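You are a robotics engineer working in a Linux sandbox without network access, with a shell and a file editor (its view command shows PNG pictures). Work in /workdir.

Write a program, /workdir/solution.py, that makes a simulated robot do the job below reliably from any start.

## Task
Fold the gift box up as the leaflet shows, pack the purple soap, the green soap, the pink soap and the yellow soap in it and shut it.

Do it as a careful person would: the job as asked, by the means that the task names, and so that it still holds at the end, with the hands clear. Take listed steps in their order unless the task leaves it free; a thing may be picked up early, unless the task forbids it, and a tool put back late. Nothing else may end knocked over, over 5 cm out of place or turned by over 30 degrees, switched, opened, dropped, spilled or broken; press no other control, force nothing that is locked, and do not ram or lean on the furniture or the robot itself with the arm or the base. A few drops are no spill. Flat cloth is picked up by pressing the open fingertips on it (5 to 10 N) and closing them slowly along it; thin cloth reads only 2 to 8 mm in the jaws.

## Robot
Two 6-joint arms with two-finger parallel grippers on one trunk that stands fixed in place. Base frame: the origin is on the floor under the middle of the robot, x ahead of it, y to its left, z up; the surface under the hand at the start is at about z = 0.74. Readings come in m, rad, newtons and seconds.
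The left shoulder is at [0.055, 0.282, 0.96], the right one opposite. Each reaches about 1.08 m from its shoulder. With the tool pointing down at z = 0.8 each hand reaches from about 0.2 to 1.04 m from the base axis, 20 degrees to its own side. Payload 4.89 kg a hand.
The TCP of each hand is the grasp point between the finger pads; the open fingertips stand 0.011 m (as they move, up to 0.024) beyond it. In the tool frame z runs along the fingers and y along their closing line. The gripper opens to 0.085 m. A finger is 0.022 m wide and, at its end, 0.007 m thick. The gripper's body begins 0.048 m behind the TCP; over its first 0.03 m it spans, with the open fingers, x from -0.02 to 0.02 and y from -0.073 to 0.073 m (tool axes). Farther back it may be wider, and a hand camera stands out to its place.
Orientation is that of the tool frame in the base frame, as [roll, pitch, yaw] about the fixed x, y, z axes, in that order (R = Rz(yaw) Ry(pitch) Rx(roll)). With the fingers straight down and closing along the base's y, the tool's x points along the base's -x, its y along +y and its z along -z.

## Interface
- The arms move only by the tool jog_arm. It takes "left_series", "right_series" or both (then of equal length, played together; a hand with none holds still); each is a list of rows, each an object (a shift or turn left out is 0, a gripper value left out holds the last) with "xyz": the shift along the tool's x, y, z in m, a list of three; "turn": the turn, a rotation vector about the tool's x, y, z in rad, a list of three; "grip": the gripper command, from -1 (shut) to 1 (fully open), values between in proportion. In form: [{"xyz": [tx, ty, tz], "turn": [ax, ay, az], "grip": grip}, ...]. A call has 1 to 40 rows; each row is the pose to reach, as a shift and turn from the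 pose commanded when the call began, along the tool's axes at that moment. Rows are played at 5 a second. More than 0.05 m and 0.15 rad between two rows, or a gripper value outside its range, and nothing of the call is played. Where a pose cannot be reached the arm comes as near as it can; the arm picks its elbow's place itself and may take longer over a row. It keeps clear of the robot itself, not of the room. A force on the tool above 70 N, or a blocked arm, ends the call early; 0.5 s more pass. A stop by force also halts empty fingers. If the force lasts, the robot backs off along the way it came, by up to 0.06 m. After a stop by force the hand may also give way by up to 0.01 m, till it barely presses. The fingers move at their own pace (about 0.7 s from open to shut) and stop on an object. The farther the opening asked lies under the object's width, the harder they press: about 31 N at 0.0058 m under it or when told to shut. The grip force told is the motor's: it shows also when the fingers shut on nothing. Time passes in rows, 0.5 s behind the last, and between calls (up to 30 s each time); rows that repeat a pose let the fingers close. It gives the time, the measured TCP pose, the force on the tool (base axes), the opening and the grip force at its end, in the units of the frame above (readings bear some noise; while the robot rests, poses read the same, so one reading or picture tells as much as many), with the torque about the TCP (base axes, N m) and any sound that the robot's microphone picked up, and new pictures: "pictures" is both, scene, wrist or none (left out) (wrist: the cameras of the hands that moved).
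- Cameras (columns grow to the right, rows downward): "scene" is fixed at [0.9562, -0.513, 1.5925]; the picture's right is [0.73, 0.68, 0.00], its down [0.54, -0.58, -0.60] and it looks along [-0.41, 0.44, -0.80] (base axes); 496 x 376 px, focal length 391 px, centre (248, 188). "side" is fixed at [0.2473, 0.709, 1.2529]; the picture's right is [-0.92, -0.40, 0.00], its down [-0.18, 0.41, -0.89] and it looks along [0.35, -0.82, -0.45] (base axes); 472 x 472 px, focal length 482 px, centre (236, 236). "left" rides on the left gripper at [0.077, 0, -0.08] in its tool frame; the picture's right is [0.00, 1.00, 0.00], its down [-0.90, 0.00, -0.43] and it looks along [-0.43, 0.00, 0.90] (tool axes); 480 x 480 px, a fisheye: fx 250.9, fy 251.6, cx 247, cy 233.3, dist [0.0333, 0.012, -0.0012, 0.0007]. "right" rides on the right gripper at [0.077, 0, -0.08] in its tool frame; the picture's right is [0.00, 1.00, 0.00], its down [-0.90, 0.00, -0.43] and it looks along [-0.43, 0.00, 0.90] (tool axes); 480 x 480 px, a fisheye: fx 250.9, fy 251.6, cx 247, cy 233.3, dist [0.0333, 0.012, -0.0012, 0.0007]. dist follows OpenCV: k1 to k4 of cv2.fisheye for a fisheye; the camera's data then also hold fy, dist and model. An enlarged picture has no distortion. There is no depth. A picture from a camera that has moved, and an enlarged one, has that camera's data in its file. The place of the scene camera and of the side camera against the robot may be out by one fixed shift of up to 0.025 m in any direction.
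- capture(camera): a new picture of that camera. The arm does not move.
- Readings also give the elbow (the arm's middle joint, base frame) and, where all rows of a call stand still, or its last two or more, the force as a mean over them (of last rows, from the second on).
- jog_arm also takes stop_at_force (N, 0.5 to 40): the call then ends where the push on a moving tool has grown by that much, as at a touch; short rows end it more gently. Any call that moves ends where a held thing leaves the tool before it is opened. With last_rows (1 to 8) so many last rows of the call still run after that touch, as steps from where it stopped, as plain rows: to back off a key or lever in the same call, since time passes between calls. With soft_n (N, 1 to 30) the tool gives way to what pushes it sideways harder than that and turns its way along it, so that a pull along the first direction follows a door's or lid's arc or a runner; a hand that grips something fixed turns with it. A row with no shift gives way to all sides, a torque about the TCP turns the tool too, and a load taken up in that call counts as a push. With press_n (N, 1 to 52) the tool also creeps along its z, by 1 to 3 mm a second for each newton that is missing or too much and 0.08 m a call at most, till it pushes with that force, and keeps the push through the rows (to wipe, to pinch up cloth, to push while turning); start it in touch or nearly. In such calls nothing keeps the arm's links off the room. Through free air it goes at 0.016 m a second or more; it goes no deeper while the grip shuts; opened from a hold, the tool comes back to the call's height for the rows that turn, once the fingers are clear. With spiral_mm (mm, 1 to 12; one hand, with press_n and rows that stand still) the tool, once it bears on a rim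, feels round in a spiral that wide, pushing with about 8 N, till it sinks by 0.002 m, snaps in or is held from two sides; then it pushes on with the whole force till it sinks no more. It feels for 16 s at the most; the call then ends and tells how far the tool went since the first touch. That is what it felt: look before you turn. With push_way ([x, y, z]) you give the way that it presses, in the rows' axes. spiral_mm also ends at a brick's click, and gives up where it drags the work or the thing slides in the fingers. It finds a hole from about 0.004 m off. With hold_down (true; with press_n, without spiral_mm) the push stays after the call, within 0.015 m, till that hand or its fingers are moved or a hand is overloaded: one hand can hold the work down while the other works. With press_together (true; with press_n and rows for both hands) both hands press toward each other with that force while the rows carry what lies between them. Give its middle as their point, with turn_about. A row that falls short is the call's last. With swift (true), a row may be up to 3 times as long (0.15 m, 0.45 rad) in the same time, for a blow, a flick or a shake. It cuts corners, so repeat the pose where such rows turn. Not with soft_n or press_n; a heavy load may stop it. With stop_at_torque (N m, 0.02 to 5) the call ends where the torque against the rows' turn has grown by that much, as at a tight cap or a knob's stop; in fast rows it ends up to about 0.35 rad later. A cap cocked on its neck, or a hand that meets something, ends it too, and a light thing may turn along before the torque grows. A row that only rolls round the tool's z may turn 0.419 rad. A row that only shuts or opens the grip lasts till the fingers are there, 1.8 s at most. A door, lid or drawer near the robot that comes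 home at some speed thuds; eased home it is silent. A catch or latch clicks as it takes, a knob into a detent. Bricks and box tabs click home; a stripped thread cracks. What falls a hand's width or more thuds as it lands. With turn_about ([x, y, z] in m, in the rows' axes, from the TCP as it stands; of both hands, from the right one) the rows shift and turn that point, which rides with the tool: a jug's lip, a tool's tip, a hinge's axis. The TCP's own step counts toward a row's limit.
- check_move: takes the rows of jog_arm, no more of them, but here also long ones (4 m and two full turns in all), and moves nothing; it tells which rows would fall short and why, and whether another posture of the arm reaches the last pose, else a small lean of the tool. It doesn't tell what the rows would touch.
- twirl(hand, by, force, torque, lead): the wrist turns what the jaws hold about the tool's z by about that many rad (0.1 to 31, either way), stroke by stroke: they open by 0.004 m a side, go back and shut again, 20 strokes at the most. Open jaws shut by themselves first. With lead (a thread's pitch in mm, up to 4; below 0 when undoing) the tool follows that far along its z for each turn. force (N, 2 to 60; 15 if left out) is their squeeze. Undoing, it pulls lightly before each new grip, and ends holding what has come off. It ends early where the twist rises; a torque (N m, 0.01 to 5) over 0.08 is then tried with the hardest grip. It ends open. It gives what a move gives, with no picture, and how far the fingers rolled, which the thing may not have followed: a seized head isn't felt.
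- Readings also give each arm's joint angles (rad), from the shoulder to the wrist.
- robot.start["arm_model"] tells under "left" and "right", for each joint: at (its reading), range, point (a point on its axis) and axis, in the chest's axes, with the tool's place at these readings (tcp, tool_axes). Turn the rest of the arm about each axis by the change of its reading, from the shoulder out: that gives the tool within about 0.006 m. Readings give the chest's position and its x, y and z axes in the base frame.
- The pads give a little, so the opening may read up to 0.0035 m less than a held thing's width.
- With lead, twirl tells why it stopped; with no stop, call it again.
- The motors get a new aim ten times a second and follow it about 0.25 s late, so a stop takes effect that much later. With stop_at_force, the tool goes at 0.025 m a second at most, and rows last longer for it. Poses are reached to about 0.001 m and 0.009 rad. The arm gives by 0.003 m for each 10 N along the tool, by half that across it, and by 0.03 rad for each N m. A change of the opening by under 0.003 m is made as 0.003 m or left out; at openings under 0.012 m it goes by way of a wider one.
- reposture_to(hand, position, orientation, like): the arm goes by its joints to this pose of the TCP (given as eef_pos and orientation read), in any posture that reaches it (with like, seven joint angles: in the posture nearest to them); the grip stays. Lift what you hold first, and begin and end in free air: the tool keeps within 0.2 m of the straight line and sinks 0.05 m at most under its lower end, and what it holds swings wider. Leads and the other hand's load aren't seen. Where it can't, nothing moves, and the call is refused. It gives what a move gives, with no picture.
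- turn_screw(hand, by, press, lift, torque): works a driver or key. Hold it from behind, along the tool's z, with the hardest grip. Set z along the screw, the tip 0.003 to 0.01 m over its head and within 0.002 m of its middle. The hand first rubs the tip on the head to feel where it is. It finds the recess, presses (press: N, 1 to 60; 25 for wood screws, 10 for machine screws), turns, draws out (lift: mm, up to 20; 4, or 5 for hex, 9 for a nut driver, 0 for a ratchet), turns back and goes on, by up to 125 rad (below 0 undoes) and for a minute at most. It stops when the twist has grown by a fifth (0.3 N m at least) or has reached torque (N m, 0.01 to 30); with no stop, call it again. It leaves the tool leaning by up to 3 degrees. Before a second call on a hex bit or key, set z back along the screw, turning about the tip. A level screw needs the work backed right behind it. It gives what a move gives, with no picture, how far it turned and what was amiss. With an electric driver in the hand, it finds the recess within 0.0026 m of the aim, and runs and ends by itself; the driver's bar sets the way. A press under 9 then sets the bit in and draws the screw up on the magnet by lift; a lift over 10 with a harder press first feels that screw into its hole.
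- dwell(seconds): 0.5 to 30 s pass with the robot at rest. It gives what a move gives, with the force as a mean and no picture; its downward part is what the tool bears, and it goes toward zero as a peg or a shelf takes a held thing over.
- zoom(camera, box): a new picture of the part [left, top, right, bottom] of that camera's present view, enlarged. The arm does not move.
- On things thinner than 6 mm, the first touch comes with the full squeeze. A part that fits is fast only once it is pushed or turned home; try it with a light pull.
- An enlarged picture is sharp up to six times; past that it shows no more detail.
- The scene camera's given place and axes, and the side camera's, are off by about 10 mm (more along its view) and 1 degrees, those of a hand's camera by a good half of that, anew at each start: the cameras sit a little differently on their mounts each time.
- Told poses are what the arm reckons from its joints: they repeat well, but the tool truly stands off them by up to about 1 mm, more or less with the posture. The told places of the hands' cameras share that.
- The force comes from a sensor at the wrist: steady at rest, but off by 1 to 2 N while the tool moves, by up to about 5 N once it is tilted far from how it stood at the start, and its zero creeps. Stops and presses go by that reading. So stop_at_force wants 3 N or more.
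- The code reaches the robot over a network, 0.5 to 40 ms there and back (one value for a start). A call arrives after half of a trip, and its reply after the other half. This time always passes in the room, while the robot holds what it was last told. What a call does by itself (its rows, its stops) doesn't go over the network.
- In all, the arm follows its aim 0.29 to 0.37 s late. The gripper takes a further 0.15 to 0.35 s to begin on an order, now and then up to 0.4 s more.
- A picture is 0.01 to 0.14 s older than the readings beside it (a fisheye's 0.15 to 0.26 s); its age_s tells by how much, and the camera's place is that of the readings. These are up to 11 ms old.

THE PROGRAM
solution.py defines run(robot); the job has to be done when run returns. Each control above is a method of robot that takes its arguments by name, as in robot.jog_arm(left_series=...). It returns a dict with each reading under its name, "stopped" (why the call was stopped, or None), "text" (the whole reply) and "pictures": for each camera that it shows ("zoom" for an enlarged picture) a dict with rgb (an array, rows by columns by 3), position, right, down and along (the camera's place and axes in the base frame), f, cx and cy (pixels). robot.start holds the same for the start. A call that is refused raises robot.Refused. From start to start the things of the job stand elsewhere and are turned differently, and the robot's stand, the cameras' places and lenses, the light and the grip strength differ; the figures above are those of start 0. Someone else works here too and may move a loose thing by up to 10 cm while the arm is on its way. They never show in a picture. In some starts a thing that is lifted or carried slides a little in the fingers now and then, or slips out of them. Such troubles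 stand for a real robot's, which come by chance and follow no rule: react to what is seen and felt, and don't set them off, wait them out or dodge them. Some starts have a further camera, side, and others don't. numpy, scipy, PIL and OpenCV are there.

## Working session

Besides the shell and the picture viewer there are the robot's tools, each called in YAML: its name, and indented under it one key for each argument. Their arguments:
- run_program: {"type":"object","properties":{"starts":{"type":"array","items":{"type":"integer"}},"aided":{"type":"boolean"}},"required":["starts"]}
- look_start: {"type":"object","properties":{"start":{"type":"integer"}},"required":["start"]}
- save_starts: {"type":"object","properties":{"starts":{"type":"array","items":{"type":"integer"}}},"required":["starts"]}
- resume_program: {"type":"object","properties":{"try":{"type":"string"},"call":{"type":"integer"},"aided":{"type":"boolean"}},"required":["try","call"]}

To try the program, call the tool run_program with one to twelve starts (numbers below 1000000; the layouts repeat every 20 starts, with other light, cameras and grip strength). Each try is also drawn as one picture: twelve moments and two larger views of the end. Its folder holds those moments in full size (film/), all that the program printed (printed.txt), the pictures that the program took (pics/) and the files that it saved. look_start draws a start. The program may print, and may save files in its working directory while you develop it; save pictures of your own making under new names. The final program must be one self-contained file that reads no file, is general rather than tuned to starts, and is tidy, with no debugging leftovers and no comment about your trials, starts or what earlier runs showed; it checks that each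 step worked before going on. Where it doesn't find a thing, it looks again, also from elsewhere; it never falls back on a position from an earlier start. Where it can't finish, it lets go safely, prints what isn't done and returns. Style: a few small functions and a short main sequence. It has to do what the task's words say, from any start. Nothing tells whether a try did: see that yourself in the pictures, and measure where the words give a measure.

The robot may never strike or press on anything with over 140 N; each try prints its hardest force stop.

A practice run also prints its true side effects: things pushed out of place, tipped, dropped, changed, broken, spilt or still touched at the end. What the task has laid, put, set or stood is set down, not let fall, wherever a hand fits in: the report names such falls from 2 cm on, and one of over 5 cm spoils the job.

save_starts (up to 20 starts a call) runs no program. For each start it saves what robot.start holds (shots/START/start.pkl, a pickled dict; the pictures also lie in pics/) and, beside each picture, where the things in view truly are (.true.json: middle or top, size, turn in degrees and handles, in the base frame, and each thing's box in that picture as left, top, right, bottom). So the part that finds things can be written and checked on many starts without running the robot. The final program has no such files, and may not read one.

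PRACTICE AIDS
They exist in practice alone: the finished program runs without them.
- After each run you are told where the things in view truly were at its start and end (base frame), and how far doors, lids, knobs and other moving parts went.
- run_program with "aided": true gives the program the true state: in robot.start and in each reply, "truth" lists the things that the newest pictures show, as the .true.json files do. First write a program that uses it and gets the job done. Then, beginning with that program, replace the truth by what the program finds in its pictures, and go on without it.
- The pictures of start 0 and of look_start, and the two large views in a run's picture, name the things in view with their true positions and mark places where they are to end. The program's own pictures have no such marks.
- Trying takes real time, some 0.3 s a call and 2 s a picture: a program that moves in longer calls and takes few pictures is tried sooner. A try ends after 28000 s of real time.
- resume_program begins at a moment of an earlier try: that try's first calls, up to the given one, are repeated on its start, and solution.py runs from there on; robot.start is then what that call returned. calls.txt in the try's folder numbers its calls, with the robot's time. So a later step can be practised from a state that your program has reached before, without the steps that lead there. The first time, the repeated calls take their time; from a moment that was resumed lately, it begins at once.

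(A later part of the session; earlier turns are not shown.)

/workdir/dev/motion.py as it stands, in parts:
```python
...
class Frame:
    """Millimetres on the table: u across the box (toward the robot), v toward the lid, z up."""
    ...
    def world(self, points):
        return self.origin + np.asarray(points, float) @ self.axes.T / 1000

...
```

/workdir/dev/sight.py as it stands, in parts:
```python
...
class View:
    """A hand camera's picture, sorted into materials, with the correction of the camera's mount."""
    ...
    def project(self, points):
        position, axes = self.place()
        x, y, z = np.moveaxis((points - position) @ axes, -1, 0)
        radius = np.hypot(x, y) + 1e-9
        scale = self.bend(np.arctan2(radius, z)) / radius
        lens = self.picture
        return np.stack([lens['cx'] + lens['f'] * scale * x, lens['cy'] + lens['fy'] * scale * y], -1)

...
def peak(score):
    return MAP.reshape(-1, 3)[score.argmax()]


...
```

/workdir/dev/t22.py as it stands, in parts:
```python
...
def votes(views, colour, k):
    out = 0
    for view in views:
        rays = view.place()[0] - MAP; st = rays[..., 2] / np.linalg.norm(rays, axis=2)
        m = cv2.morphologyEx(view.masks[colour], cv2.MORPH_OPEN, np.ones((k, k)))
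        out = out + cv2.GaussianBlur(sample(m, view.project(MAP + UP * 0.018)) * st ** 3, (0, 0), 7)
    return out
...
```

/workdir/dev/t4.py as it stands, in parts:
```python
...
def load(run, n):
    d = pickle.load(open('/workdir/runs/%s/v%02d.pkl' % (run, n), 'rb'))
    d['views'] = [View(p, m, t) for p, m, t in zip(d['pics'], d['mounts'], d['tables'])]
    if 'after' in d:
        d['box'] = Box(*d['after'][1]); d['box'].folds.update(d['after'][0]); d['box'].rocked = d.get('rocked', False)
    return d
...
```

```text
truly, at the start (base frame, m): gift box middle [0.595, 0.001, 0.741], turned -167.0 degrees; soap middle [0.778, 0.054, 0.75], turned 93.0 degrees; gift box inside top [0.595, 0.0, 0.742], turned -167.0 degrees; soap middle [0.55, 0.369, 0.75], turned 12.0 degrees; soap middle [0.658, -0.311, 0.752], turned -37.0 degrees; soap middle [0.581, -0.393, 0.75], turned -172.0 degrees; gift box right lid wing middle [0.541, -0.228, 0.741], turned to 0.0 degrees (shut 90.0, open 0.0); gift box inner wall middle [0.559, 0.159, 0.741], turned to -0.0 degrees (shut 90.0, open 0.0); gift box wall top middle [0.565, 0.132, 0.741], turned to -0.0 degrees (shut 90.0, open 0.0); gift box front wall middle [0.571, 0.104, 0.741], turned to -0.0 degrees (shut 90.0, open 0.0); gift box lid flap middle [0.662, -0.297, 0.741], turned to -0.0 degrees (shut 90.0, open 0.0); gift box lid middle [0.641, -0.202, 0.741], turned to -0.0 degrees (shut 90.0, open 0.0); gift box right front ear middle [0.462, 0.08, 0.741], turned to -0.0 degrees (shut 90.0, open 0.0); gift box right back ear middle [0.509, -0.126, 0.741], turned to 0.0 degrees (shut 90.0, open 0.0); gift box left front ear middle [0.68, 0.129, 0.741], turned to -0.0 degrees (shut 90.0, open 0.0); gift box back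 wall middle [0.618, -0.102, 0.741], turned to -0.0 degrees (shut 90.0, open 0.0)
truly, at the end (base frame, m): gift box middle [0.539, 0.027, 0.741], turned -176.0 degrees; soap middle [0.566, 0.06, 0.752], turned 94.0 degrees; gift box inside top [0.539, 0.026, 0.742], turned -176.0 degrees; soap middle [0.504, 0.055, 0.752], turned -86.0 degrees; soap middle [0.571, -0.004, 0.752], turned 94.0 degrees; soap middle [0.509, -0.01, 0.752], turned -86.0 degrees; gift box back wall middle [0.544, -0.054, 0.767], turned to 87.7 degrees (shut 90.0, open 0.0); gift box lid middle [0.54, 0.021, 0.794], turned to 91.9 degrees (shut 90.0, open 0.0); gift box right back ear middle [0.486, -0.054, 0.767], turned to 89.5 degrees (shut 90.0, open 0.0); gift box left back ear middle [0.603, -0.046, 0.767], turned to 89.5 degrees (shut 90.0, open 0.0); gift box right lid wing middle [0.458, 0.02, 0.773], turned to 91.8 degrees (shut 90.0, open 0.0); gift box left lid wing middle [0.62, 0.031, 0.773], turned to 93.2 degrees (shut 90.0, open 0.0); gift box right side middle [0.453, 0.021, 0.767], turned to 89.2 degrees (shut 90.0, open 0.0); gift box left side middle [0.625, 0.033, 0.767], turned to 89.2 degrees (shut 90.0, open 0.0); gift box wall top middle [0.534, 0.104, 0.793], turned to 86.8 degrees (shut 90.0, open 0.0); gift box lid flap middle [0.535, 0.098, 0.772], turned to 87.9 degrees (shut 90.0, open 0.0)
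truly, parts that move: gift box right lid wing turns from 90 (shut) to 0 (open) degrees: 0 at the start, 0 to 154.9 on the way, 91.8 at the end; gift box inner wall turns from 90 (shut) to 0 (open) degrees: -0 at the start, -0 to 134.7 on the way, 92.3 at the end; gift box wall top turns from 90 (shut) to 0 (open) degrees: -0 at the start, -0.5 to 88.4 on the way, 86.8 at the end; gift box front wall turns from 90 (shut) to 0 (open) degrees: -0 at the start, -0 to 90.6 on the way, 89.5 at the end; gift box lid flap turns from 90 (shut) to 0 (open) degrees: -0 at the start, -0 to 101.9 on the way, 87.9 at the end; gift box lid turns from 90 (shut) to 0 (open) degrees: -0 at the start, -0 to 91.9 on the way, 91.9 at the end; gift box right front ear turns from 90 (shut) to 0 (open) degrees: -0 at the start, -6 to 154.4 on the way, 89.6 at the end; gift box right back ear turns from 90 (shut) to 0 (open) degrees: 0 at the start, -6 to 151.9 on the way, 89.5 at the end
The box is folded, packed and shut.

start 316: the program ran to its end; ended at 869 s after 452 calls; force stops 0; side effects: none; picture: runs/053_start316/film.png
truly, at the start (base frame, m): gift box middle [0.737, -0.054, 0.741], turned 4.0 degrees; soap middle [0.558, 0.41, 0.75], turned 168.0 degrees; gift box inside top [0.737, -0.053, 0.742], turned 4.0 degrees; soap middle [0.758, 0.335, 0.75], turned -174.0 degrees; soap middle [0.869, -0.374, 0.75], turned 76.0 degrees; soap middle [0.718, -0.386, 0.75], turned 155.0 degrees; gift box left front ear middle [0.632, -0.168, 0.741], turned to -0.0 degrees (shut 90.0, open 0.0); gift box inner wall middle [0.748, -0.216, 0.741], turned to -0.0 degrees (shut 90.0, open 0.0); gift box wall top middle [0.746, -0.188, 0.741], turned to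 -0.0 degrees (shut 90.0, open 0.0); gift box front wall middle [0.744, -0.16, 0.741], turned to -0.0 degrees (shut 90.0, open 0.0); gift box left lid wing middle [0.62, 0.15, 0.741], turned to 0.0 degrees (shut 90.0, open 0.0); gift box lid flap middle [0.716, 0.251, 0.741], turned to 0.0 degrees (shut 90.0, open 0.0); gift box left side middle [0.625, -0.062, 0.741], turned to -0.0 degrees (shut 90.0, open 0.0); gift box lid middle [0.723, 0.153, 0.741], turned to 0.0 degrees (shut 90.0, open 0.0); gift box left back ear middle [0.618, 0.043, 0.741], turned to 0.0 degrees (shut 90.0, open 0.0); gift box right front ear middle [0.855, -0.153, 0.741], turned to -0.0 degrees (shut 90.0, open 0.0)
truly, at the end (base frame, m): gift box middle [0.639, -0.03, 0.741], turned 1.0 degrees; soap middle [0.607, 0.003, 0.752], turned 91.0 degrees; gift box inside top [0.639, -0.029, 0.742], turned 1.0 degrees; soap middle [0.67, 0.005, 0.752], turned 91.0 degrees; soap middle [0.67, -0.061, 0.752], turned 92.0 degrees; soap middle [0.608, -0.061, 0.752], turned -89.0 degrees; gift box back wall middle [0.638, 0.051, 0.767], turned to 87.7 degrees (shut 90.0, open 0.0); gift box lid middle [0.639, -0.024, 0.793], turned to 92.1 degrees (shut 90.0, open 0.0); gift box left back ear middle [0.579, 0.047, 0.767], turned to 89.5 degrees (shut 90.0, open 0.0); gift box right back ear middle [0.697, 0.049, 0.767], turned to 89.5 degrees (shut 90.0, open 0.0); gift box left lid wing middle [0.557, -0.029, 0.773], turned to 91.4 degrees (shut 90.0, open 0.0); gift box right lid wing middle [0.721, -0.026, 0.773], turned to 92.9 degrees (shut 90.0, open 0.0); gift box left side middle [0.553, -0.031, 0.767], turned to 89.2 degrees (shut 90.0, open 0.0); gift box right side middle [0.726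, -0.028, 0.767], turned to 89.2 degrees (shut 90.0, open 0.0); gift box wall top middle [0.641, -0.107, 0.793], turned to 86.7 degrees (shut 90.0, open 0.0); gift box front wall middle [0.641, -0.11, 0.767], turned to 89.5 degrees (shut 90.0, open 0.0)
truly, parts that move: gift box left front ear turns from 90 (shut) to 0 (open) degrees: -0 at the start, -4.9 to 152.9 on the way, 89.6 at the end; gift box inner wall turns from 90 (shut) to 0 (open) degrees: -0 at the start, -0 to 131.6 on the way, 92.5 at the end; gift box wall top turns from 90 (shut) to 0 (open) degrees: -0 at the start, -0.4 to 88.3 on the way, 86.7 at the end; gift box front wall turns from 90 (shut) to 0 (open) degrees: -0 at the start, -0 to 90.5 on the way, 89.5 at the end; gift box left lid wing turns from 90 (shut) to 0 (open) degrees: 0 at the start, 0 to 154.1 on the way, 91.4 at the end; gift box lid flap turns from 90 (shut) to 0 (open) degrees: 0 at the start, 0 to 107.3 on the way, 87.7 at the end; gift box left side turns from 90 (shut) to 0 (open) degrees: -0 at the start, -0 to 140 on the way, 89.2 at the end; gift box lid turns from 90 (shut) to 0 (open) degrees: 0 at the start, 0 to 92.1 on the way, 92.1 at the end
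The box is folded, packed and shut.

start 317: the program ran to its end; ended at 86 s after 67 calls; force stops 0; side effects: none; picture: runs/053_start317/film.png
truly, at the start (base frame, m): gift box middle [0.682, 0.038, 0.741], turned -176.0 degrees; soap middle [0.871, 0.331, 0.75], turned 37.0 degrees; gift box inside top [0.683, 0.037, 0.742], turned -176.0 degrees; soap middle [0.766, 0.335, 0.75], turned 63.0 degrees; soap middle [0.651, -0.331, 0.75], turned -36.0 degrees; soap middle [0.835, -0.405, 0.75], turned 117.0 degrees; gift box lid flap middle [0.705, -0.266, 0.741], turned to 0.0 degrees (shut 90.0, open 0.0); gift box right lid wing middle [0.596, -0.18, 0.741], turned to 0.0 degrees (shut 90.0, open 0.0); gift box lid middle [0.698, -0.169, 0.741], turned to 0.0 degrees (shut 90.0, open 0.0); gift box right back ear middle [0.579, -0.075, 0.741], turned to 0.0 degrees (shut 90.0, open 0.0); gift box right front ear middle [0.563, 0.136, 0.741], turned to -0.0 degrees (shut 90.0, open 0.0); gift box left lid wing middle [0.801, -0.165, 0.741], turned to 0.0 degrees (shut 90.0, open 0.0); gift box back wall middle [0.69, -0.067, 0.741], turned to -0.0 degrees (shut 90.0, open 0.0); gift box inner wall middle [0.67, 0.2, 0.741], turned to -0.0 degrees (shut 90.0, open 0.0); gift box wall top middle [0.673, 0.172, 0.741], turned to -0.0 degrees (shut 90.0, open 0.0); gift box front wall middle [0.675, 0.144, 0.741], turned to -0.0 degrees (shut 90.0, open 0.0)
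truly, at the end (base frame, m): gift box middle [0.682, 0.038, 0.741], turned -176.0 degrees; soap middle [0.871, 0.331, 0.75], turned 37.0 degrees; gift box inside top [0.683, 0.037, 0.742], turned -176.0 degrees; soap middle [0.766, 0.335, 0.75], turned 63.0 degrees; soap middle [0.651, -0.331, 0.75], turned -36.0 degrees; soap middle [0.835, -0.405, 0.75], turned 117.0 degrees; gift box right lid wing middle [0.596, -0.18, 0.741], turned to 0.0 degrees (shut 90.0, open 0.0); gift box inner wall middle [0.67, 0.2, 0.741], turned to -0.0 degrees (shut 90.0, open 0.0); gift box right front ear middle [0.563, 0.136, 0.741], turned to -0.0 degrees (shut 90.0, open 0.0); gift box wall top middle [0.673, 0.172, 0.741], turned to -0.0 degrees (shut 90.0, open 0.0); gift box lid flap middle [0.705, -0.266, 0.741], turned to 0.0 degrees (shut 90.0, open 0.0); gift box lid middle [0.698, -0.169, 0.741], turned to 0.0 degrees (shut 90.0, open 0.0); gift box front wall middle [0.675, 0.144, 0.741], turned to -0.0 degrees (shut 90.0, open 0.0); gift box right back ear middle [0.579, -0.075, 0.741], turned to 0.0 degrees (shut 90.0, open 0.0); gift box back wall middle [0.69, -0.067, 0.741], turned to -0.0 degrees (shut 90.0, open 0.0); gift box right side middle [0.571, 0.03, 0.741], turned to -0.0 degrees (shut 90.0, open 0.0)
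truly, parts that move: gift box lid flap turns from 90 (shut) to 0 (open) degrees: 0 at the start, 0 to 0 on the way, 0 at the end; gift box right lid wing turns from 90 (shut) to 0 (open) degrees: 0 at the start, 0 to 0 on the way, 0 at the end; gift box lid turns from 90 (shut) to 0 (open) degrees: 0 at the start, 0 to 0 on the way, 0 at the end; gift box right back ear turns from 90 (shut) to 0 (open) degrees: 0 at the start, 0 to 0 on the way, 0 at the end; gift box right front ear turns from 90 (shut) to 0 (open) degrees: -0 at the start, -0 to -0 on the way, -0 at the end; gift box left lid wing turns from 90 (shut) to 0 (open) degrees: 0 at the start, 0 to 0 on the way, 0 at the end; gift box back wall turns from 90 (shut) to 0 (open) degrees: -0 at the start, -0 to -0 on the way, -0 at the end; gift box inner wall turns from 90 (shut) to 0 (open) degrees: -0 at the start, -0 to -0 on the way, -0 at the end
The box is not folded, packed or shut (find things: the four soaps are not all in sight).

start 318: the program ran to its end; ended at 902 s after 464 calls; force stops 0; side effects: none; picture: runs/053_start318/film.png
truly, at the start (base frame, m): gift box middle [0.587, 0.145, 0.741], turned -173.0 degrees; soap middle [0.678, 0.51, 0.75], turned 18.0 degrees; gift box inside top [0.588, 0.144, 0.742], turned -173.0 degrees; soap middle [0.743, 0.437, 0.75], turned -8.0 degrees; soap middle [0.568, -0.213, 0.751], turned -34.0 degrees; soap middle [0.662, -0.225, 0.75], turned 87.0 degrees; gift box lid middle [0.611, -0.061, 0.741], turned to -0.0 degrees (shut 90.0, open 0.0); gift box right lid wing middle [0.51, -0.076, 0.741], turned to 0.0 degrees (shut 90.0, open 0.0); gift box lid flap middle [0.623, -0.158, 0.741], turned to -0.0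 degrees (shut 90.0, open 0.0); gift box back wall middle [0.6, 0.04, 0.741], turned to -0.0 degrees (shut 90.0, open 0.0); gift box left lid wing middle [0.714, -0.053, 0.741], turned to 0.0 degrees (shut 90.0, open 0.0); gift box right back ear middle [0.489, 0.028, 0.741], turned to 0.0 degrees (shut 90.0, open 0.0); gift box left back ear middle [0.711, 0.054, 0.741], turned to 0.0 degrees (shut 90.0, open 0.0); gift box inner wall middle [0.569, 0.306, 0.741], turned to -0.0 degrees (shut 90.0, open 0.0); gift box wall top middle [0.572, 0.279, 0.741], turned to -0.0 degrees (shut 90.0, open 0.0); gift box right side middle [0.476, 0.132, 0.741], turned to 0.0 degrees (shut 90.0, open 0.0)
truly, at the end (base frame, m): gift box middle [0.645, 0.016, 0.741], turned -178.0 degrees; soap middle [0.674, 0.045, 0.752], turned -88.0 degrees; gift box inside top [0.645, 0.015, 0.742], turned -178.0 degrees; soap middle [0.612, 0.044, 0.752], turned -89.0 degrees; soap middle [0.614, -0.019, 0.752], turned 92.0 degrees; soap middle [0.676, -0.018, 0.752], turned 91.0 degrees; gift box back wall middle [0.647, -0.064, 0.767], turned to 87.7 degrees (shut 90.0, open 0.0); gift box lid middle [0.645, 0.011, 0.793], turned to 92.3 degrees (shut 90.0, open 0.0); gift box right back ear middle [0.588, -0.063, 0.767], turned to 89.5 degrees (shut 90.0, open 0.0); gift box left back ear middle [0.705, -0.059, 0.767], turned to 89.5 degrees (shut 90.0, open 0.0); gift box right lid wing middle [0.563, 0.012, 0.773], turned to 91.1 degrees (shut 90.0, open 0.0); gift box left lid wing middle [0.726, 0.017, 0.773], turned to 92.8 degrees (shut 90.0, open 0.0); gift box right side middle [0.558, 0.014, 0.767], turned to 89.2 degrees (shut 90.0, open 0.0); gift box left side middle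 [0.731, 0.019, 0.767], turned to 89.2 degrees (shut 90.0, open 0.0); gift box wall top middle [0.642, 0.094, 0.793], turned to 88.9 degrees (shut 90.0, open 0.0); gift box front wall middle [0.642, 0.096, 0.767], turned to 89.5 degrees (shut 90.0, open 0.0)
truly, parts that move: gift box lid turns from 90 (shut) to 0 (open) degrees: -0 at the start, -0.1 to 92.3 on the way, 92.3 at the end; gift box right lid wing turns from 90 (shut) to 0 (open) degrees: 0 at the start, 0 to 153.3 on the way, 91.1 at the end; gift box lid flap turns from 90 (shut) to 0 (open) degrees: -0 at the start, -0 to 102.7 on the way, 87.5 at the end; gift box back wall turns from 90 (shut) to 0 (open) degrees: -0 at the start, -1.3 to 90.5 on the way, 87.7 at the end; gift box left lid wing turns from 90 (shut) to 0 (open) degrees: 0 at the start, 0 to 156.5 on the way, 92.8 at the end; gift box right back ear turns from 90 (shut) to 0 (open) degrees: 0 at the start, -6.9 to 151.3 on the way, 89.5 at the end; gift box left back ear turns from 90 (shut) to 0 (open) degrees: 0 at the start, -8 to 149.8 on the way, 89.5 at the end; gift box inner wall turns from 90 (shut) to 0 (open) degrees: -0 at the start, -0 to 127.3 on the way, 90.3 at the end
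The box is folded, packed and shut.

start 319: the program ran to its end; ended at 883 s after 473 calls; force stops 0; side effects: none; picture: runs/053_start319/film.png
truly, at the start (base frame, m): gift box middle [0.615, 0.002, 0.741], turned -150.0 degrees; soap middle [0.709, 0.503, 0.75], turned 69.0 degrees; gift box inside top [0.615, 0.001, 0.742], turned -150.0 degrees; soap middle [0.607, 0.427, 0.75], turned 17.0 degrees; soap middle [0.598, -0.282, 0.751], turned 38.0 degrees; soap middle [0.703, -0.265, 0.752], turned -70.0 degrees; gift box right back ear middle [0.57, -0.144, 0.741], turned to 0.0 degrees (shut 90.0, open 0.0); gift box right side middle [0.517, -0.053, 0.741], turned to 0.0 degrees (shut 90.0, open 0.0); gift box right lid wing middle [0.63, -0.232, 0.741], turned to -0.0 degrees (shut 90.0, open 0.0); gift box back wall middle [0.667, -0.09, 0.741], turned to -0.0 degrees (shut 90.0, open 0.0); gift box lid middle [0.717, -0.178, 0.741], turned to -0.0 degrees (shut 90.0, open 0.0); gift box inner wall middle [0.535, 0.143, 0.741], turned to -0.0 degrees (shut 90.0, open 0.0); gift box right front ear middle [0.465, 0.04, 0.741], turned to 0.0 degrees (shut 90.0, open 0.0); gift box left front ear middle [0.659, 0.15, 0.741], turned to -0.0 degrees (shut 90.0, open 0.0); gift box wall top middle [0.549, 0.119, 0.741], turned to -0.0 degrees (shut 90.0, open 0.0); gift box front wall middle [0.563, 0.094, 0.741], turned to -0.0 degrees (shut 90.0, open 0.0)
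truly, at the end (base frame, m): gift box middle [0.548, 0.031, 0.741], turned -177.0 degrees; soap middle [0.577, 0.065, 0.752], turned -88.0 degrees; gift box inside top [0.548, 0.03, 0.742], turned -177.0 degrees; soap middle [0.514, 0.062, 0.752], turned -87.0 degrees; soap middle [0.517, -0.004, 0.752], turned 93.0 degrees; soap middle [0.579, -0.002, 0.752], turned 93.0 degrees; gift box back wall middle [0.552, -0.049, 0.767], turned to 88.4 degrees (shut 90.0, open 0.0); gift box lid middle [0.548, 0.026, 0.794], turned to 91.1 degrees (shut 90.0, open 0.0); gift box right back ear middle [0.493, -0.049, 0.767], turned to 89.5 degrees (shut 90.0, open 0.0); gift box left back ear middle [0.61, -0.044, 0.767], turned to 89.5 degrees (shut 90.0, open 0.0); gift box right lid wing middle [0.467, 0.026, 0.773], turned to 94.0 degrees (shut 90.0, open 0.0); gift box left lid wing middle [0.629, 0.034, 0.773], turned to 94.1 degrees (shut 90.0, open 0.0); gift box right side middle [0.461, 0.026, 0.767], turned to 89.2 degrees (shut 90.0, open 0.0); gift box left side middle [0.634, 0.035, 0.767], turned to 89.2 degrees (shut 90.0, open 0.0); gift box wall top middle [0.544, 0.108, 0.793], turned to 86.9 degrees (shut 90.0, open 0.0); gift box lid flap middle [0.544, 0.102, 0.772], turned to 88.7 degrees (shut 90.0, open 0.0)
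truly, parts that move: gift box right back ear turns from 90 (shut) to 0 (open) degrees: 0 at the start, -7.3 to 153.9 on the way, 89.5 at the end; gift box right side turns from 90 (shut) to 0 (open) degrees: 0 at the start, 0 to 141.2 on the way, 89.2 at the end; gift box right lid wing turns from 90 (shut) to 0 (open) degrees: -0 at the start, -0 to 157.5 on the way, 94 at the end; gift box back wall turns from 90 (shut) to 0 (open) degrees: -0 at the start, -1 to 90.5 on the way, 88.4 at the end; gift box lid turns from 90 (shut) to 0 (open) degrees: -0 at the start, -0 to 91.1 on the way, 91.1 at the end; gift box inner wall turns from 90 (shut) to 0 (open) degrees: -0 at the start, -0 to 140 on the way, 92.3 at the end; gift box right front ear turns from 90 (shut) to 0 (open) degrees: 0 at the start, -7.3 to 151 on the way, 89.6 at the end; gift box left front ear turns from 90 (shut) to 0 (open) degrees: -0 at the start, -9.9 to 150.3 on the way, 89.6 at the end
The box is folded, packed and shut.

start 4033: the program ran to its end; ended at 871 s after 456 calls; force stops 0; side effects: none; picture: runs/053_start4033/film.png
truly, at the start (base frame, m): gift box middle [0.53, 0.02, 0.741], turned 54.0 degrees; soap middle [0.52, 0.468, 0.75], turned -168.0 degrees; gift box inside top [0.529, 0.021, 0.742], turned 54.0 degrees; soap middle [0.717, 0.227, 0.75], turned -18.0 degrees; soap middle [0.469, -0.269, 0.75], turned -96.0 degrees; soap middle [0.691, -0.404, 0.75], turned 127.0 degrees; gift box right side middle [0.596, 0.111, 0.741], turned to -0.0 degrees (shut 90.0, open 0.0); gift box right back ear middle [0.51, 0.172, 0.741], turned to 0.0 degrees (shut 90.0, open 0.0); gift box right front ear middle [0.682, 0.048, 0.741],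 turned to -0.0 degrees (shut 90.0, open 0.0); gift box left front ear middle [0.551, -0.133, 0.741], turned to -0.0 degrees (shut 90.0, open 0.0); gift box right lid wing middle [0.419, 0.228, 0.741], turned to 0.0 degrees (shut 90.0, open 0.0); leaflet middle [0.89, 0.033, 0.873], turned -90.0 degrees; gift box back wall middle [0.444, 0.082, 0.741], turned to -0.0 degrees (shut 90.0, open 0.0); gift box front wall middle [0.616, -0.042, 0.741], turned to -0.0 degrees (shut 90.0, open 0.0); gift box inner wall middle [0.661, -0.075, 0.741], turned to -0.0 degrees (shut 90.0, open 0.0); gift box wall top middle [0.639, -0.058, 0.741], turned to -0.0 degrees (shut 90.0, open 0.0)
truly, at the end (base frame, m): gift box middle [0.497, -0.028, 0.741], turned 0.0 degrees; soap middle [0.528, 0.009, 0.752], turned 91.0 degrees; gift box inside top [0.497, -0.027, 0.742], turned 0.0 degrees; soap middle [0.466, 0.009, 0.752], turned -90.0 degrees; soap middle [0.528, -0.056, 0.752], turned -89.0 degrees; soap middle [0.465, -0.058, 0.752], turned -90.0 degrees; gift box back wall middle [0.497, 0.053, 0.767], turned to 87.7 degrees (shut 90.0, open 0.0); gift box lid middle [0.497, -0.022, 0.793], turned to 92.3 degrees (shut 90.0, open 0.0); gift box right back ear middle [0.555, 0.05, 0.767], turned to 89.5 degrees (shut 90.0, open 0.0); gift box left back ear middle [0.438, 0.049, 0.767], turned to 89.5 degrees (shut 90.0, open 0.0); gift box right lid wing middle [0.579, -0.026, 0.773], turned to 92.1 degrees (shut 90.0, open 0.0); gift box left lid wing middle [0.416, -0.026, 0.773], turned to 93.0 degrees (shut 90.0, open 0.0); gift box right side middle [0.584, -0.028, 0.767], turned to 89.2 degrees (shut 90.0, open 0.0); gift box left side middle [0.411, -0.028, 0.767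], turned to 89.2 degrees (shut 90.0, open 0.0); gift box wall top middle [0.498, -0.106, 0.793], turned to 87.8 degrees (shut 90.0, open 0.0); gift box front wall middle [0.498, -0.108, 0.767], turned to 89.5 degrees (shut 90.0, open 0.0)
truly, parts that move: gift box right side turns from 90 (shut) to 0 (open) degrees: -0 at the start, -0 to 140.3 on the way, 89.2 at the end; gift box right back ear turns from 90 (shut) to 0 (open) degrees: 0 at the start, -5.5 to 150.8 on the way, 89.5 at the end; gift box right front ear turns from 90 (shut) to 0 (open) degrees: -0 at the start, -5.5 to 150.4 on the way, 89.6 at the end; gift box left front ear turns from 90 (shut) to 0 (open) degrees: -0 at the start, -9.4 to 151.8 on the way, 89.6 at the end; gift box right lid wing turns from 90 (shut) to 0 (open) degrees: 0 at the start, 0 to 155.4 on the way, 92.1 at the end; gift box back wall turns from 90 (shut) to 0 (open) degrees: -0 at the start, -1.1 to 90.5 on the way, 87.7 at the end; gift box front wall turns from 90 (shut) to 0 (open) degrees: -0 at the start, -0 to 90.6 on the way, 89.5 at the end; gift box inner wall turns from 90 (shut) to 0 (open) degrees: -0 at the start, -0 to 134.4 on the way, 91.4 at the end
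The box is folded, packed and shut.

start 4036: the program ran to its end; ended at 863 s after 455 calls; force stops 0; side effects: none; picture: runs/053_start4036/film.png
truly, at the start (base frame, m): gift box middle [0.737, -0.054, 0.741], turned 4.0 degrees; soap middle [0.558, 0.41, 0.75], turned 168.0 degrees; gift box inside top [0.737, -0.053, 0.742], turned 4.0 degrees; soap middle [0.758, 0.335, 0.75], turned -174.0 degrees; soap middle [0.869, -0.374, 0.75], turned 76.0 degrees; soap middle [0.718, -0.386, 0.75], turned 155.0 degrees; gift box left front ear middle [0.632, -0.168, 0.741], turned to -0.0 degrees (shut 90.0, open 0.0); gift box lid flap middle [0.716, 0.251, 0.741], turned to 0.0 degrees (shut 90.0, open 0.0); gift box left lid wing middle [0.62, 0.15, 0.741], turned to 0.0 degrees (shut 90.0, open 0.0); gift box inner wall middle [0.748, -0.216, 0.741], turned to -0.0 degrees (shut 90.0, open 0.0); gift box lid middle [0.723, 0.153, 0.741], turned to 0.0 degrees (shut 90.0, open 0.0); gift box wall top middle [0.746, -0.188, 0.741], turned to -0.0 degrees (shut 90.0, open 0.0); gift box front wall middle [0.744, -0.16, 0.741], turned to -0.0 degrees (shut 90.0, open 0.0); gift box left side middle [0.625, -0.062, 0.741], turned to -0.0 degrees (shut 90.0, open 0.0); gift box left back ear middle [0.618, 0.043, 0.741], turned to 0.0 degrees (shut 90.0, open 0.0); gift box right lid wing middle [0.825, 0.164, 0.741], turned to 0.0 degrees (shut 90.0, open 0.0)
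truly, at the end (base frame, m): gift box middle [0.64, -0.032, 0.741], turned -1.0 degrees; soap middle [0.608, 0.001, 0.752], turned 89.0 degrees; gift box inside top [0.64, -0.031, 0.742], turned -1.0 degrees; soap middle [0.67, 0.001, 0.752], turned 89.0 degrees; soap middle [0.67, -0.063, 0.752], turned 90.0 degrees; soap middle [0.607, -0.061, 0.752], turned -91.0 degrees; gift box back wall middle [0.641, 0.049, 0.767], turned to 87.7 degrees (shut 90.0, open 0.0); gift box lid middle [0.64, -0.026, 0.794], turned to 91.8 degrees (shut 90.0, open 0.0); gift box left back ear middle [0.582, 0.046, 0.767], turned to 89.5 degrees (shut 90.0, open 0.0); gift box right back ear middle [0.699, 0.045, 0.767], turned to 89.5 degrees (shut 90.0, open 0.0); gift box right lid wing middle [0.721, -0.031, 0.773], turned to 93.8 degrees (shut 90.0, open 0.0); gift box left lid wing middle [0.558, -0.029, 0.773], turned to 91.9 degrees (shut 90.0, open 0.0); gift box left side middle [0.554, -0.031, 0.767], turned to 89.2 degrees (shut 90.0, open 0.0); gift box right side middle [0.726, -0.033, 0.767], turned to 89.2 degrees (shut 90.0, open 0.0); gift box wall top middle [0.639, -0.109, 0.793], turned to 87.8 degrees (shut 90.0, open 0.0); gift box front wall middle [0.639, -0.112, 0.767], turned to 89.5 degrees (shut 90.0, open 0.0)
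truly, parts that move: gift box left front ear turns from 90 (shut) to 0 (open) degrees: -0 at the start, -6.7 to 152.9 on the way, 89.6 at the end; gift box lid flap turns from 90 (shut) to 0 (open) degrees: 0 at the start, 0 to 107.4 on the way, 88 at the end; gift box left lid wing turns from 90 (shut) to 0 (open) degrees: 0 at the start, 0 to 154.7 on the way, 91.9 at the end; gift box inner wall turns from 90 (shut) to 0 (open) degrees: -0 at the start, -0 to 131.7 on the way, 91.4 at the end; gift box lid turns from 90 (shut) to 0 (open) degrees: 0 at the start, 0 to 91.8 on the way, 91.8 at the end; gift box wall top turns from 90 (shut) to 0 (open) degrees: -0 at the start, -0 to 89.4 on the way, 87.8 at the end; gift box front wall turns from 90 (shut) to 0 (open) degrees: -0 at the start, -0 to 90.5 on the way, 89.5 at the end; gift box left side turns from 90 (shut) to 0 (open) degrees: -0 at the start, -0 to 140.9 on the way, 89.2 at the end
The box is folded, packed and shut.

start 4035: the program ran to its end; ended at 883 s after 467 calls; force stops 0; side effects: none; picture: runs/053_start4035/film.png
truly, at the start (base frame, m): gift box middle [0.595, 0.001, 0.741], turned -167.0 degrees; soap middle [0.778, 0.054, 0.75], turned 93.0 degrees; gift box inside top [0.595, -0.001, 0.742], turned -167.0 degrees; soap middle [0.55, 0.369, 0.75], turned 12.0 degrees; soap middle [0.658, -0.311, 0.752], turned -37.0 degrees; soap middle [0.581, -0.393, 0.75], turned -172.0 degrees; gift box lid flap middle [0.662, -0.297, 0.741], turned to -0.0 degrees (shut 90.0, open 0.0); gift box right lid wing middle [0.541, -0.228, 0.741], turned to 0.0 degrees (shut 90.0, open 0.0); gift box lid middle [0.641, -0.202, 0.741], turned to -0.0 degrees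 (shut 90.0, open 0.0); gift box inner wall middle [0.559, 0.159, 0.741], turned to -0.0 degrees (shut 90.0, open 0.0); gift box wall top middle [0.565, 0.131, 0.741], turned to -0.0 degrees (shut 90.0, open 0.0); gift box left lid wing middle [0.742, -0.183, 0.741], turned to 0.0 degrees (shut 90.0, open 0.0); gift box front wall middle [0.572, 0.104, 0.741], turned to -0.0 degrees (shut 90.0, open 0.0); gift box back wall middle [0.618, -0.102, 0.741], turned to -0.0 degrees (shut 90.0, open 0.0); gift box right back ear middle [0.509, -0.126, 0.741], turned to 0.0 degrees (shut 90.0, open 0.0); gift box right front ear middle [0.462, 0.08, 0.741], turned to -0.0 degrees (shut 90.0, open 0.0)
truly, at the end (base frame, m): gift box middle [0.543, 0.03, 0.741], turned -177.0 degrees; soap middle [0.573, 0.061, 0.752], turned 92.0 degrees; gift box inside top [0.543, 0.029, 0.742], turned -177.0 degrees; soap middle [0.51, 0.059, 0.752], turned -87.0 degrees; soap middle [0.576, -0.005, 0.752], turned 93.0 degrees; soap middle [0.514, -0.007, 0.752], turned -87.0 degrees; gift box back wall middle [0.547, -0.051, 0.767], turned to 87.7 degrees (shut 90.0, open 0.0); gift box lid middle [0.543, 0.024, 0.793], turned to 92.2 degrees (shut 90.0, open 0.0); gift box right back ear middle [0.488, -0.05, 0.767], turned to 89.5 degrees (shut 90.0, open 0.0); gift box left back ear middle [0.605, -0.045, 0.767], turned to 89.5 degrees (shut 90.0, open 0.0); gift box right lid wing middle [0.462, 0.024, 0.773], turned to 93.4 degrees (shut 90.0, open 0.0); gift box left lid wing middle [0.625, 0.032, 0.773], turned to 92.5 degrees (shut 90.0, open 0.0); gift box right side middle [0.457, 0.026, 0.767], turned to 89.2 degrees (shut 90.0, open 0.0); gift box left side middle [0.629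, 0.034, 0.767], turned to 89.2 degrees (shut 90.0, open 0.0); gift box wall top middle [0.54, 0.107, 0.793], turned to 87.1 degrees (shut 90.0, open 0.0); gift box front wall middle [0.539, 0.11, 0.767], turned to 89.5 degrees (shut 90.0, open 0.0)
truly, parts that move: gift box lid flap turns from 90 (shut) to 0 (open) degrees: -0 at the start, -0 to 104.6 on the way, 87.6 at the end; gift box right lid wing turns from 90 (shut) to 0 (open) degrees: 0 at the start, 0 to 157.4 on the way, 93.4 at the end; gift box lid turns from 90 (shut) to 0 (open) degrees: -0 at the start, -0 to 92.2 on the way, 92.2 at the end; gift box inner wall turns from 90 (shut) to 0 (open) degrees: -0 at the start, -0 to 134.1 on the way, 92.1 at the end; gift box wall top turns from 90 (shut) to 0 (open) degrees: -0 at the start, -0.5 to 88.7 on the way, 87.1 at the end; gift box left lid wing turns from 90 (shut) to 0 (open) degrees: 0 at the start, 0 to 156.2 on the way, 92.5 at the end; gift box front wall turns from 90 (shut) to 0 (open) degrees: -0 at the start, -0 to 90.5 on the way, 89.5 at the end; gift box back wall turns from 90 (shut) to 0 (open) degrees: -0 at the start, -1.7 to 90.5 on the way, 87.7 at the end
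The box is folded, packed and shut.

start 4026: the program ran to its end; ended at 972 s after 536 calls; force stops 0; side effects: none; picture: runs/053_start4026/film.png
truly, at the start (base frame, m): gift box middle [0.525, -0.095, 0.741], turned -146.0 degrees; soap middle [0.632, 0.165, 0.75], turned 39.0 degrees; gift box inside top [0.526, -0.096, 0.742], turned -146.0 degrees; soap middle [0.438, 0.219, 0.75], turned -90.0 degrees; soap middle [0.584, -0.522, 0.75], turned -119.0 degrees; soap middle [0.401, -0.364, 0.75], turned -26.0 degrees; gift box left front ear middle [0.558, 0.056, 0.741], turned to -0.0 degrees (shut 90.0, open 0.0); gift box wall top middle [0.45, 0.016, 0.741], turned to -0.0 degrees (shut 90.0, open 0.0); gift box inner wall middle [0.434, 0.039, 0.741], turned to -0.0 degrees (shut 90.0, open 0.0); gift box front wall middle [0.466, -0.007, 0.741], turned to -0.0 degrees (shut 90.0, open 0.0); gift box left side middle [0.618, -0.032, 0.741], turned to -0.0 degrees (shut 90.0, open 0.0); gift box right lid wing middle [0.558, -0.328, 0.741], turned to 0.0 degrees (shut 90.0, open 0.0); gift box lid flap middle [0.696, -0.349, 0.741], turned to 0.0 degrees (shut 90.0, open 0.0); gift box lid middle [0.641, -0.267, 0.741], turned to 0.0 degrees (shut 90.0, open 0.0); gift box right back ear middle [0.491, -0.245, 0.741], turned to 0.0 degrees (shut 90.0, open 0.0); gift box right front ear middle [0.373, -0.069, 0.741], turned to -0.0 degrees (shut 90.0, open 0.0)
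truly, at the end (base frame, m): gift box middle [0.501, 0.026, 0.741], turned -178.0 degrees; soap middle [0.531, 0.055, 0.752], turned -88.0 degrees; gift box inside top [0.501, 0.025, 0.742], turned -178.0 degrees; soap middle [0.469, 0.056, 0.752], turned -88.0 degrees; soap middle [0.471, -0.009, 0.752], turned -88.0 degrees; soap middle [0.533, -0.008, 0.752], turned 92.0 degrees; gift box back wall middle [0.504, -0.054, 0.767], turned to 87.7 degrees (shut 90.0, open 0.0); gift box lid middle [0.501, 0.021, 0.794], turned to 91.8 degrees (shut 90.0, open 0.0); gift box right back ear middle [0.445, -0.053, 0.767], turned to 89.5 degrees (shut 90.0, open 0.0); gift box left back ear middle [0.562, -0.049, 0.767], turned to 89.5 degrees (shut 90.0, open 0.0); gift box right lid wing middle [0.419, 0.022, 0.773], turned to 91.6 degrees (shut 90.0, open 0.0); gift box left lid wing middle [0.583, 0.027, 0.773], turned to 93.2 degrees (shut 90.0, open 0.0); gift box right side middle [0.415, 0.024, 0.767], turned to 89.2 degrees (shut 90.0, open 0.0); gift box left side middle [0.588, 0.029, 0.767], turned to 89.2 degrees (shut 90.0, open 0.0); gift box wall top middle [0.499, 0.104, 0.793], turned to 89.2 degrees (shut 90.0, open 0.0); gift box front wall middle [0.499, 0.106, 0.767], turned to 89.5 degrees (shut 90.0, open 0.0)
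truly, parts that move: gift box left front ear turns from 90 (shut) to 0 (open) degrees: -0 at the start, -6.6 to 150.2 on the way, 89.6 at the end; gift box wall top turns from 90 (shut) to 0 (open) degrees: -0 at the start, -0 to 89.6 on the way, 89.2 at the end; gift box inner wall turns from 90 (shut) to 0 (open) degrees: -0 at the start, -0 to 127.4 on the way, 90 at the end; gift box front wall turns from 90 (shut) to 0 (open) degrees: -0 at the start, -0 to 90.5 on the way, 89.5 at the end; gift box left side turns from 90 (shut) to 0 (open) degrees: -0 at the start, -0 to 140.9 on the way, 89.2 at the end; gift box right lid wing turns from 90 (shut) to 0 (open) degrees: 0 at the start, 0 to 154.1 on the way, 91.6 at the end; gift box lid flap turns from 90 (shut) to 0 (open) degrees: 0 at the start, 0 to 104.3 on the way, 87.9 at the end; gift box lid turns from 90 (shut) to 0 (open) degrees: 0 at the start, 0 to 91.8 on the way, 91.8 at the end
The box is folded, packed and shut.
```

```bash
cd /workdir; ls runs/053_start317/pics | head -30 | tr '\n' ' '; cat runs/053_start317/pics/005_left.json 2>/dev/null | head -c 700; echo; cat runs/053_start312/printed.txt; grep -v "jog_arm$\|dwell$\|capture$" runs/053_start312/calls.txt | head; python3 - <<'E'
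import cv2, glob, numpy as np
fs = sorted(glob.glob('/workdir/runs/053_start317/pics/*.png'))
fs = [f for f in fs if '000_' not in f][:6]; print(fs)
ims = [cv2.imread(f) for f in fs]
cv2.imwrite('/workdir/dev/t.png', np.vstack([np.hstack(ims[0::2]), np.hstack(ims[1::2])]))
E
```

```text
000_left.json 000_left.png 000_right.json 000_right.png 000_scene.json 000_scene.png 000_side.json 000_side.png 005_left.json 005_left.png 006_right.json 006_right.png 009_left.json 009_left.png 010_right.json 010_right.png 014_left.json 014_left.png 015_right.json 015_right.png 025_left.json 025_left.png 026_right.json 026_right.png 030_left.json 030_left.png 031_right.json 031_right.png 034_left.json 034_left.png {"position": [0.7188, 0.297, 1.14], "right": [1.0, 0.0026, 0.0001], "down": [0.0023, -0.904, 0.4275], "along": [0.0013, -0.4275, -0.904], "f": 250.9, "cx": 247.0, "cy": 233.3, "fy": 251.6, "dist": [0.0333, 0.012, -0.0012, 0.0007], "model": "fisheye", "age_s": 0.225}
The box is folded, packed and shut.
['/workdir/runs/053_start317/pics/005_left.png', '/workdir/runs/053_start317/pics/006_right.png', '/workdir/runs/053_start317/pics/009_left.png', '/workdir/runs/053_start317/pics/010_right.png', '/workdir/runs/053_start317/pics/014_left.png', '/workdir/runs/053_start317/pics/015_right.png']
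```

View /workdir/dev/t.png

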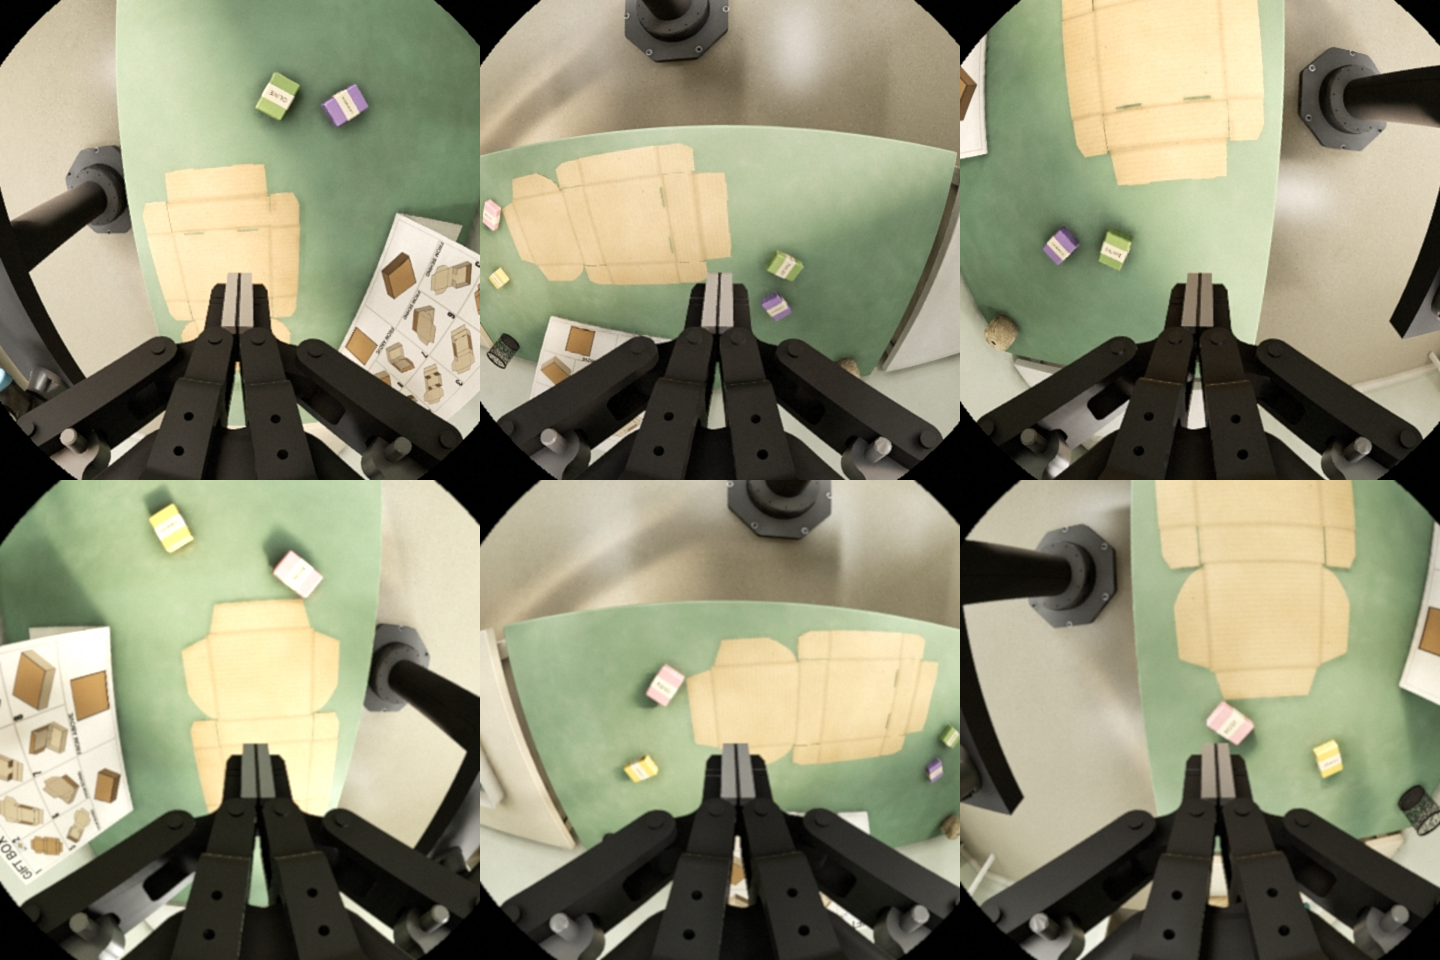

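```bash
cd /workdir/dev; cat > pics.py <<'E'
import glob, json, cv2, numpy as np
def pictures(run):
    out = []
    for f in sorted(glob.glob('/workdir/runs/%s/pics/*.png' % run)):
        if '/000_' in f: continue
        p = {k: np.array(v) if isinstance(v, list) else v for k, v in json.load(open(f[:-3] + 'json')).items()}
        p['file'] = f; out.append(p)
    return out
def loaded(p): return dict(p, rgb=cv2.imread(p['file'])[..., ::-1].copy())
E
cat > t24.py <<'E'
from t22 import *
from pics import *
P = [loaded(p) for p in pictures('053_start317')[:6]]; views = []
for i, p in enumerate(P): views.append(View(p, np.zeros(6), views[i % 2].table if i > 1 else None))
for c in S: v = votes(views, c, 1); print(c, round(float(v.max()), 3), peak(v))
for v in views[1::2]:
    rgb = cv2.GaussianBlur(v.picture['rgb'].astype(np.float32), (0, 0), 0.7); hue = np.log((rgb[..., ::2] + 8) / (rgb[..., 1:2] + 8)) - v.table
    soap = Frame(0.651, -0.331, -36); m = np.zeros((480, 480), np.uint8)
    cv2.fillPoly(m, [np.int32(v.project(soap.world([(-21, -31, 20), (21, -31, 20), (21, 31, 20), (-21, 31, 20)])))], 1)
    h = hue[m > 0]; o = h[:, 0] > np.percentile(h[:, 0], 60)
    print('table', v.table, 'pink', np.median(h[o], 0), np.median(rgb[m > 0][o], 0), {k: round(float(x[m > 0].mean()), 2) for k, x in v.masks.items() if x[m > 0].mean() > 0.02})
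E
python3 t24.py
```

```text
purple 0.486 [0.856 0.322 0.74 ]
green 0.563 [0.76  0.326 0.74 ]
pink 0.007 [ 0.632 -0.298  0.74 ]
yellow 0.11 [ 0.832 -0.41   0.74 ]
table [-0.1   -0.249] pink [0.132 0.209] [253.973 245.83  236.62 ] {'table': 0.11, 'glare': 0.75, 'white': 0.1, 'card': 0.03, 'backdrop': 0.86}
table [-0.11  -0.247] pink [0.253 0.207] [253.418 218.171 209.633] {'table': 0.07, 'glare': 0.31, 'white': 0.61, 'backdrop': 0.37}
table [-0.104 -0.259] pink [0.258 0.219] [248.158 211.363 202.525] {'glare': 0.23, 'white': 0.71, 'backdrop': 0.22}
```

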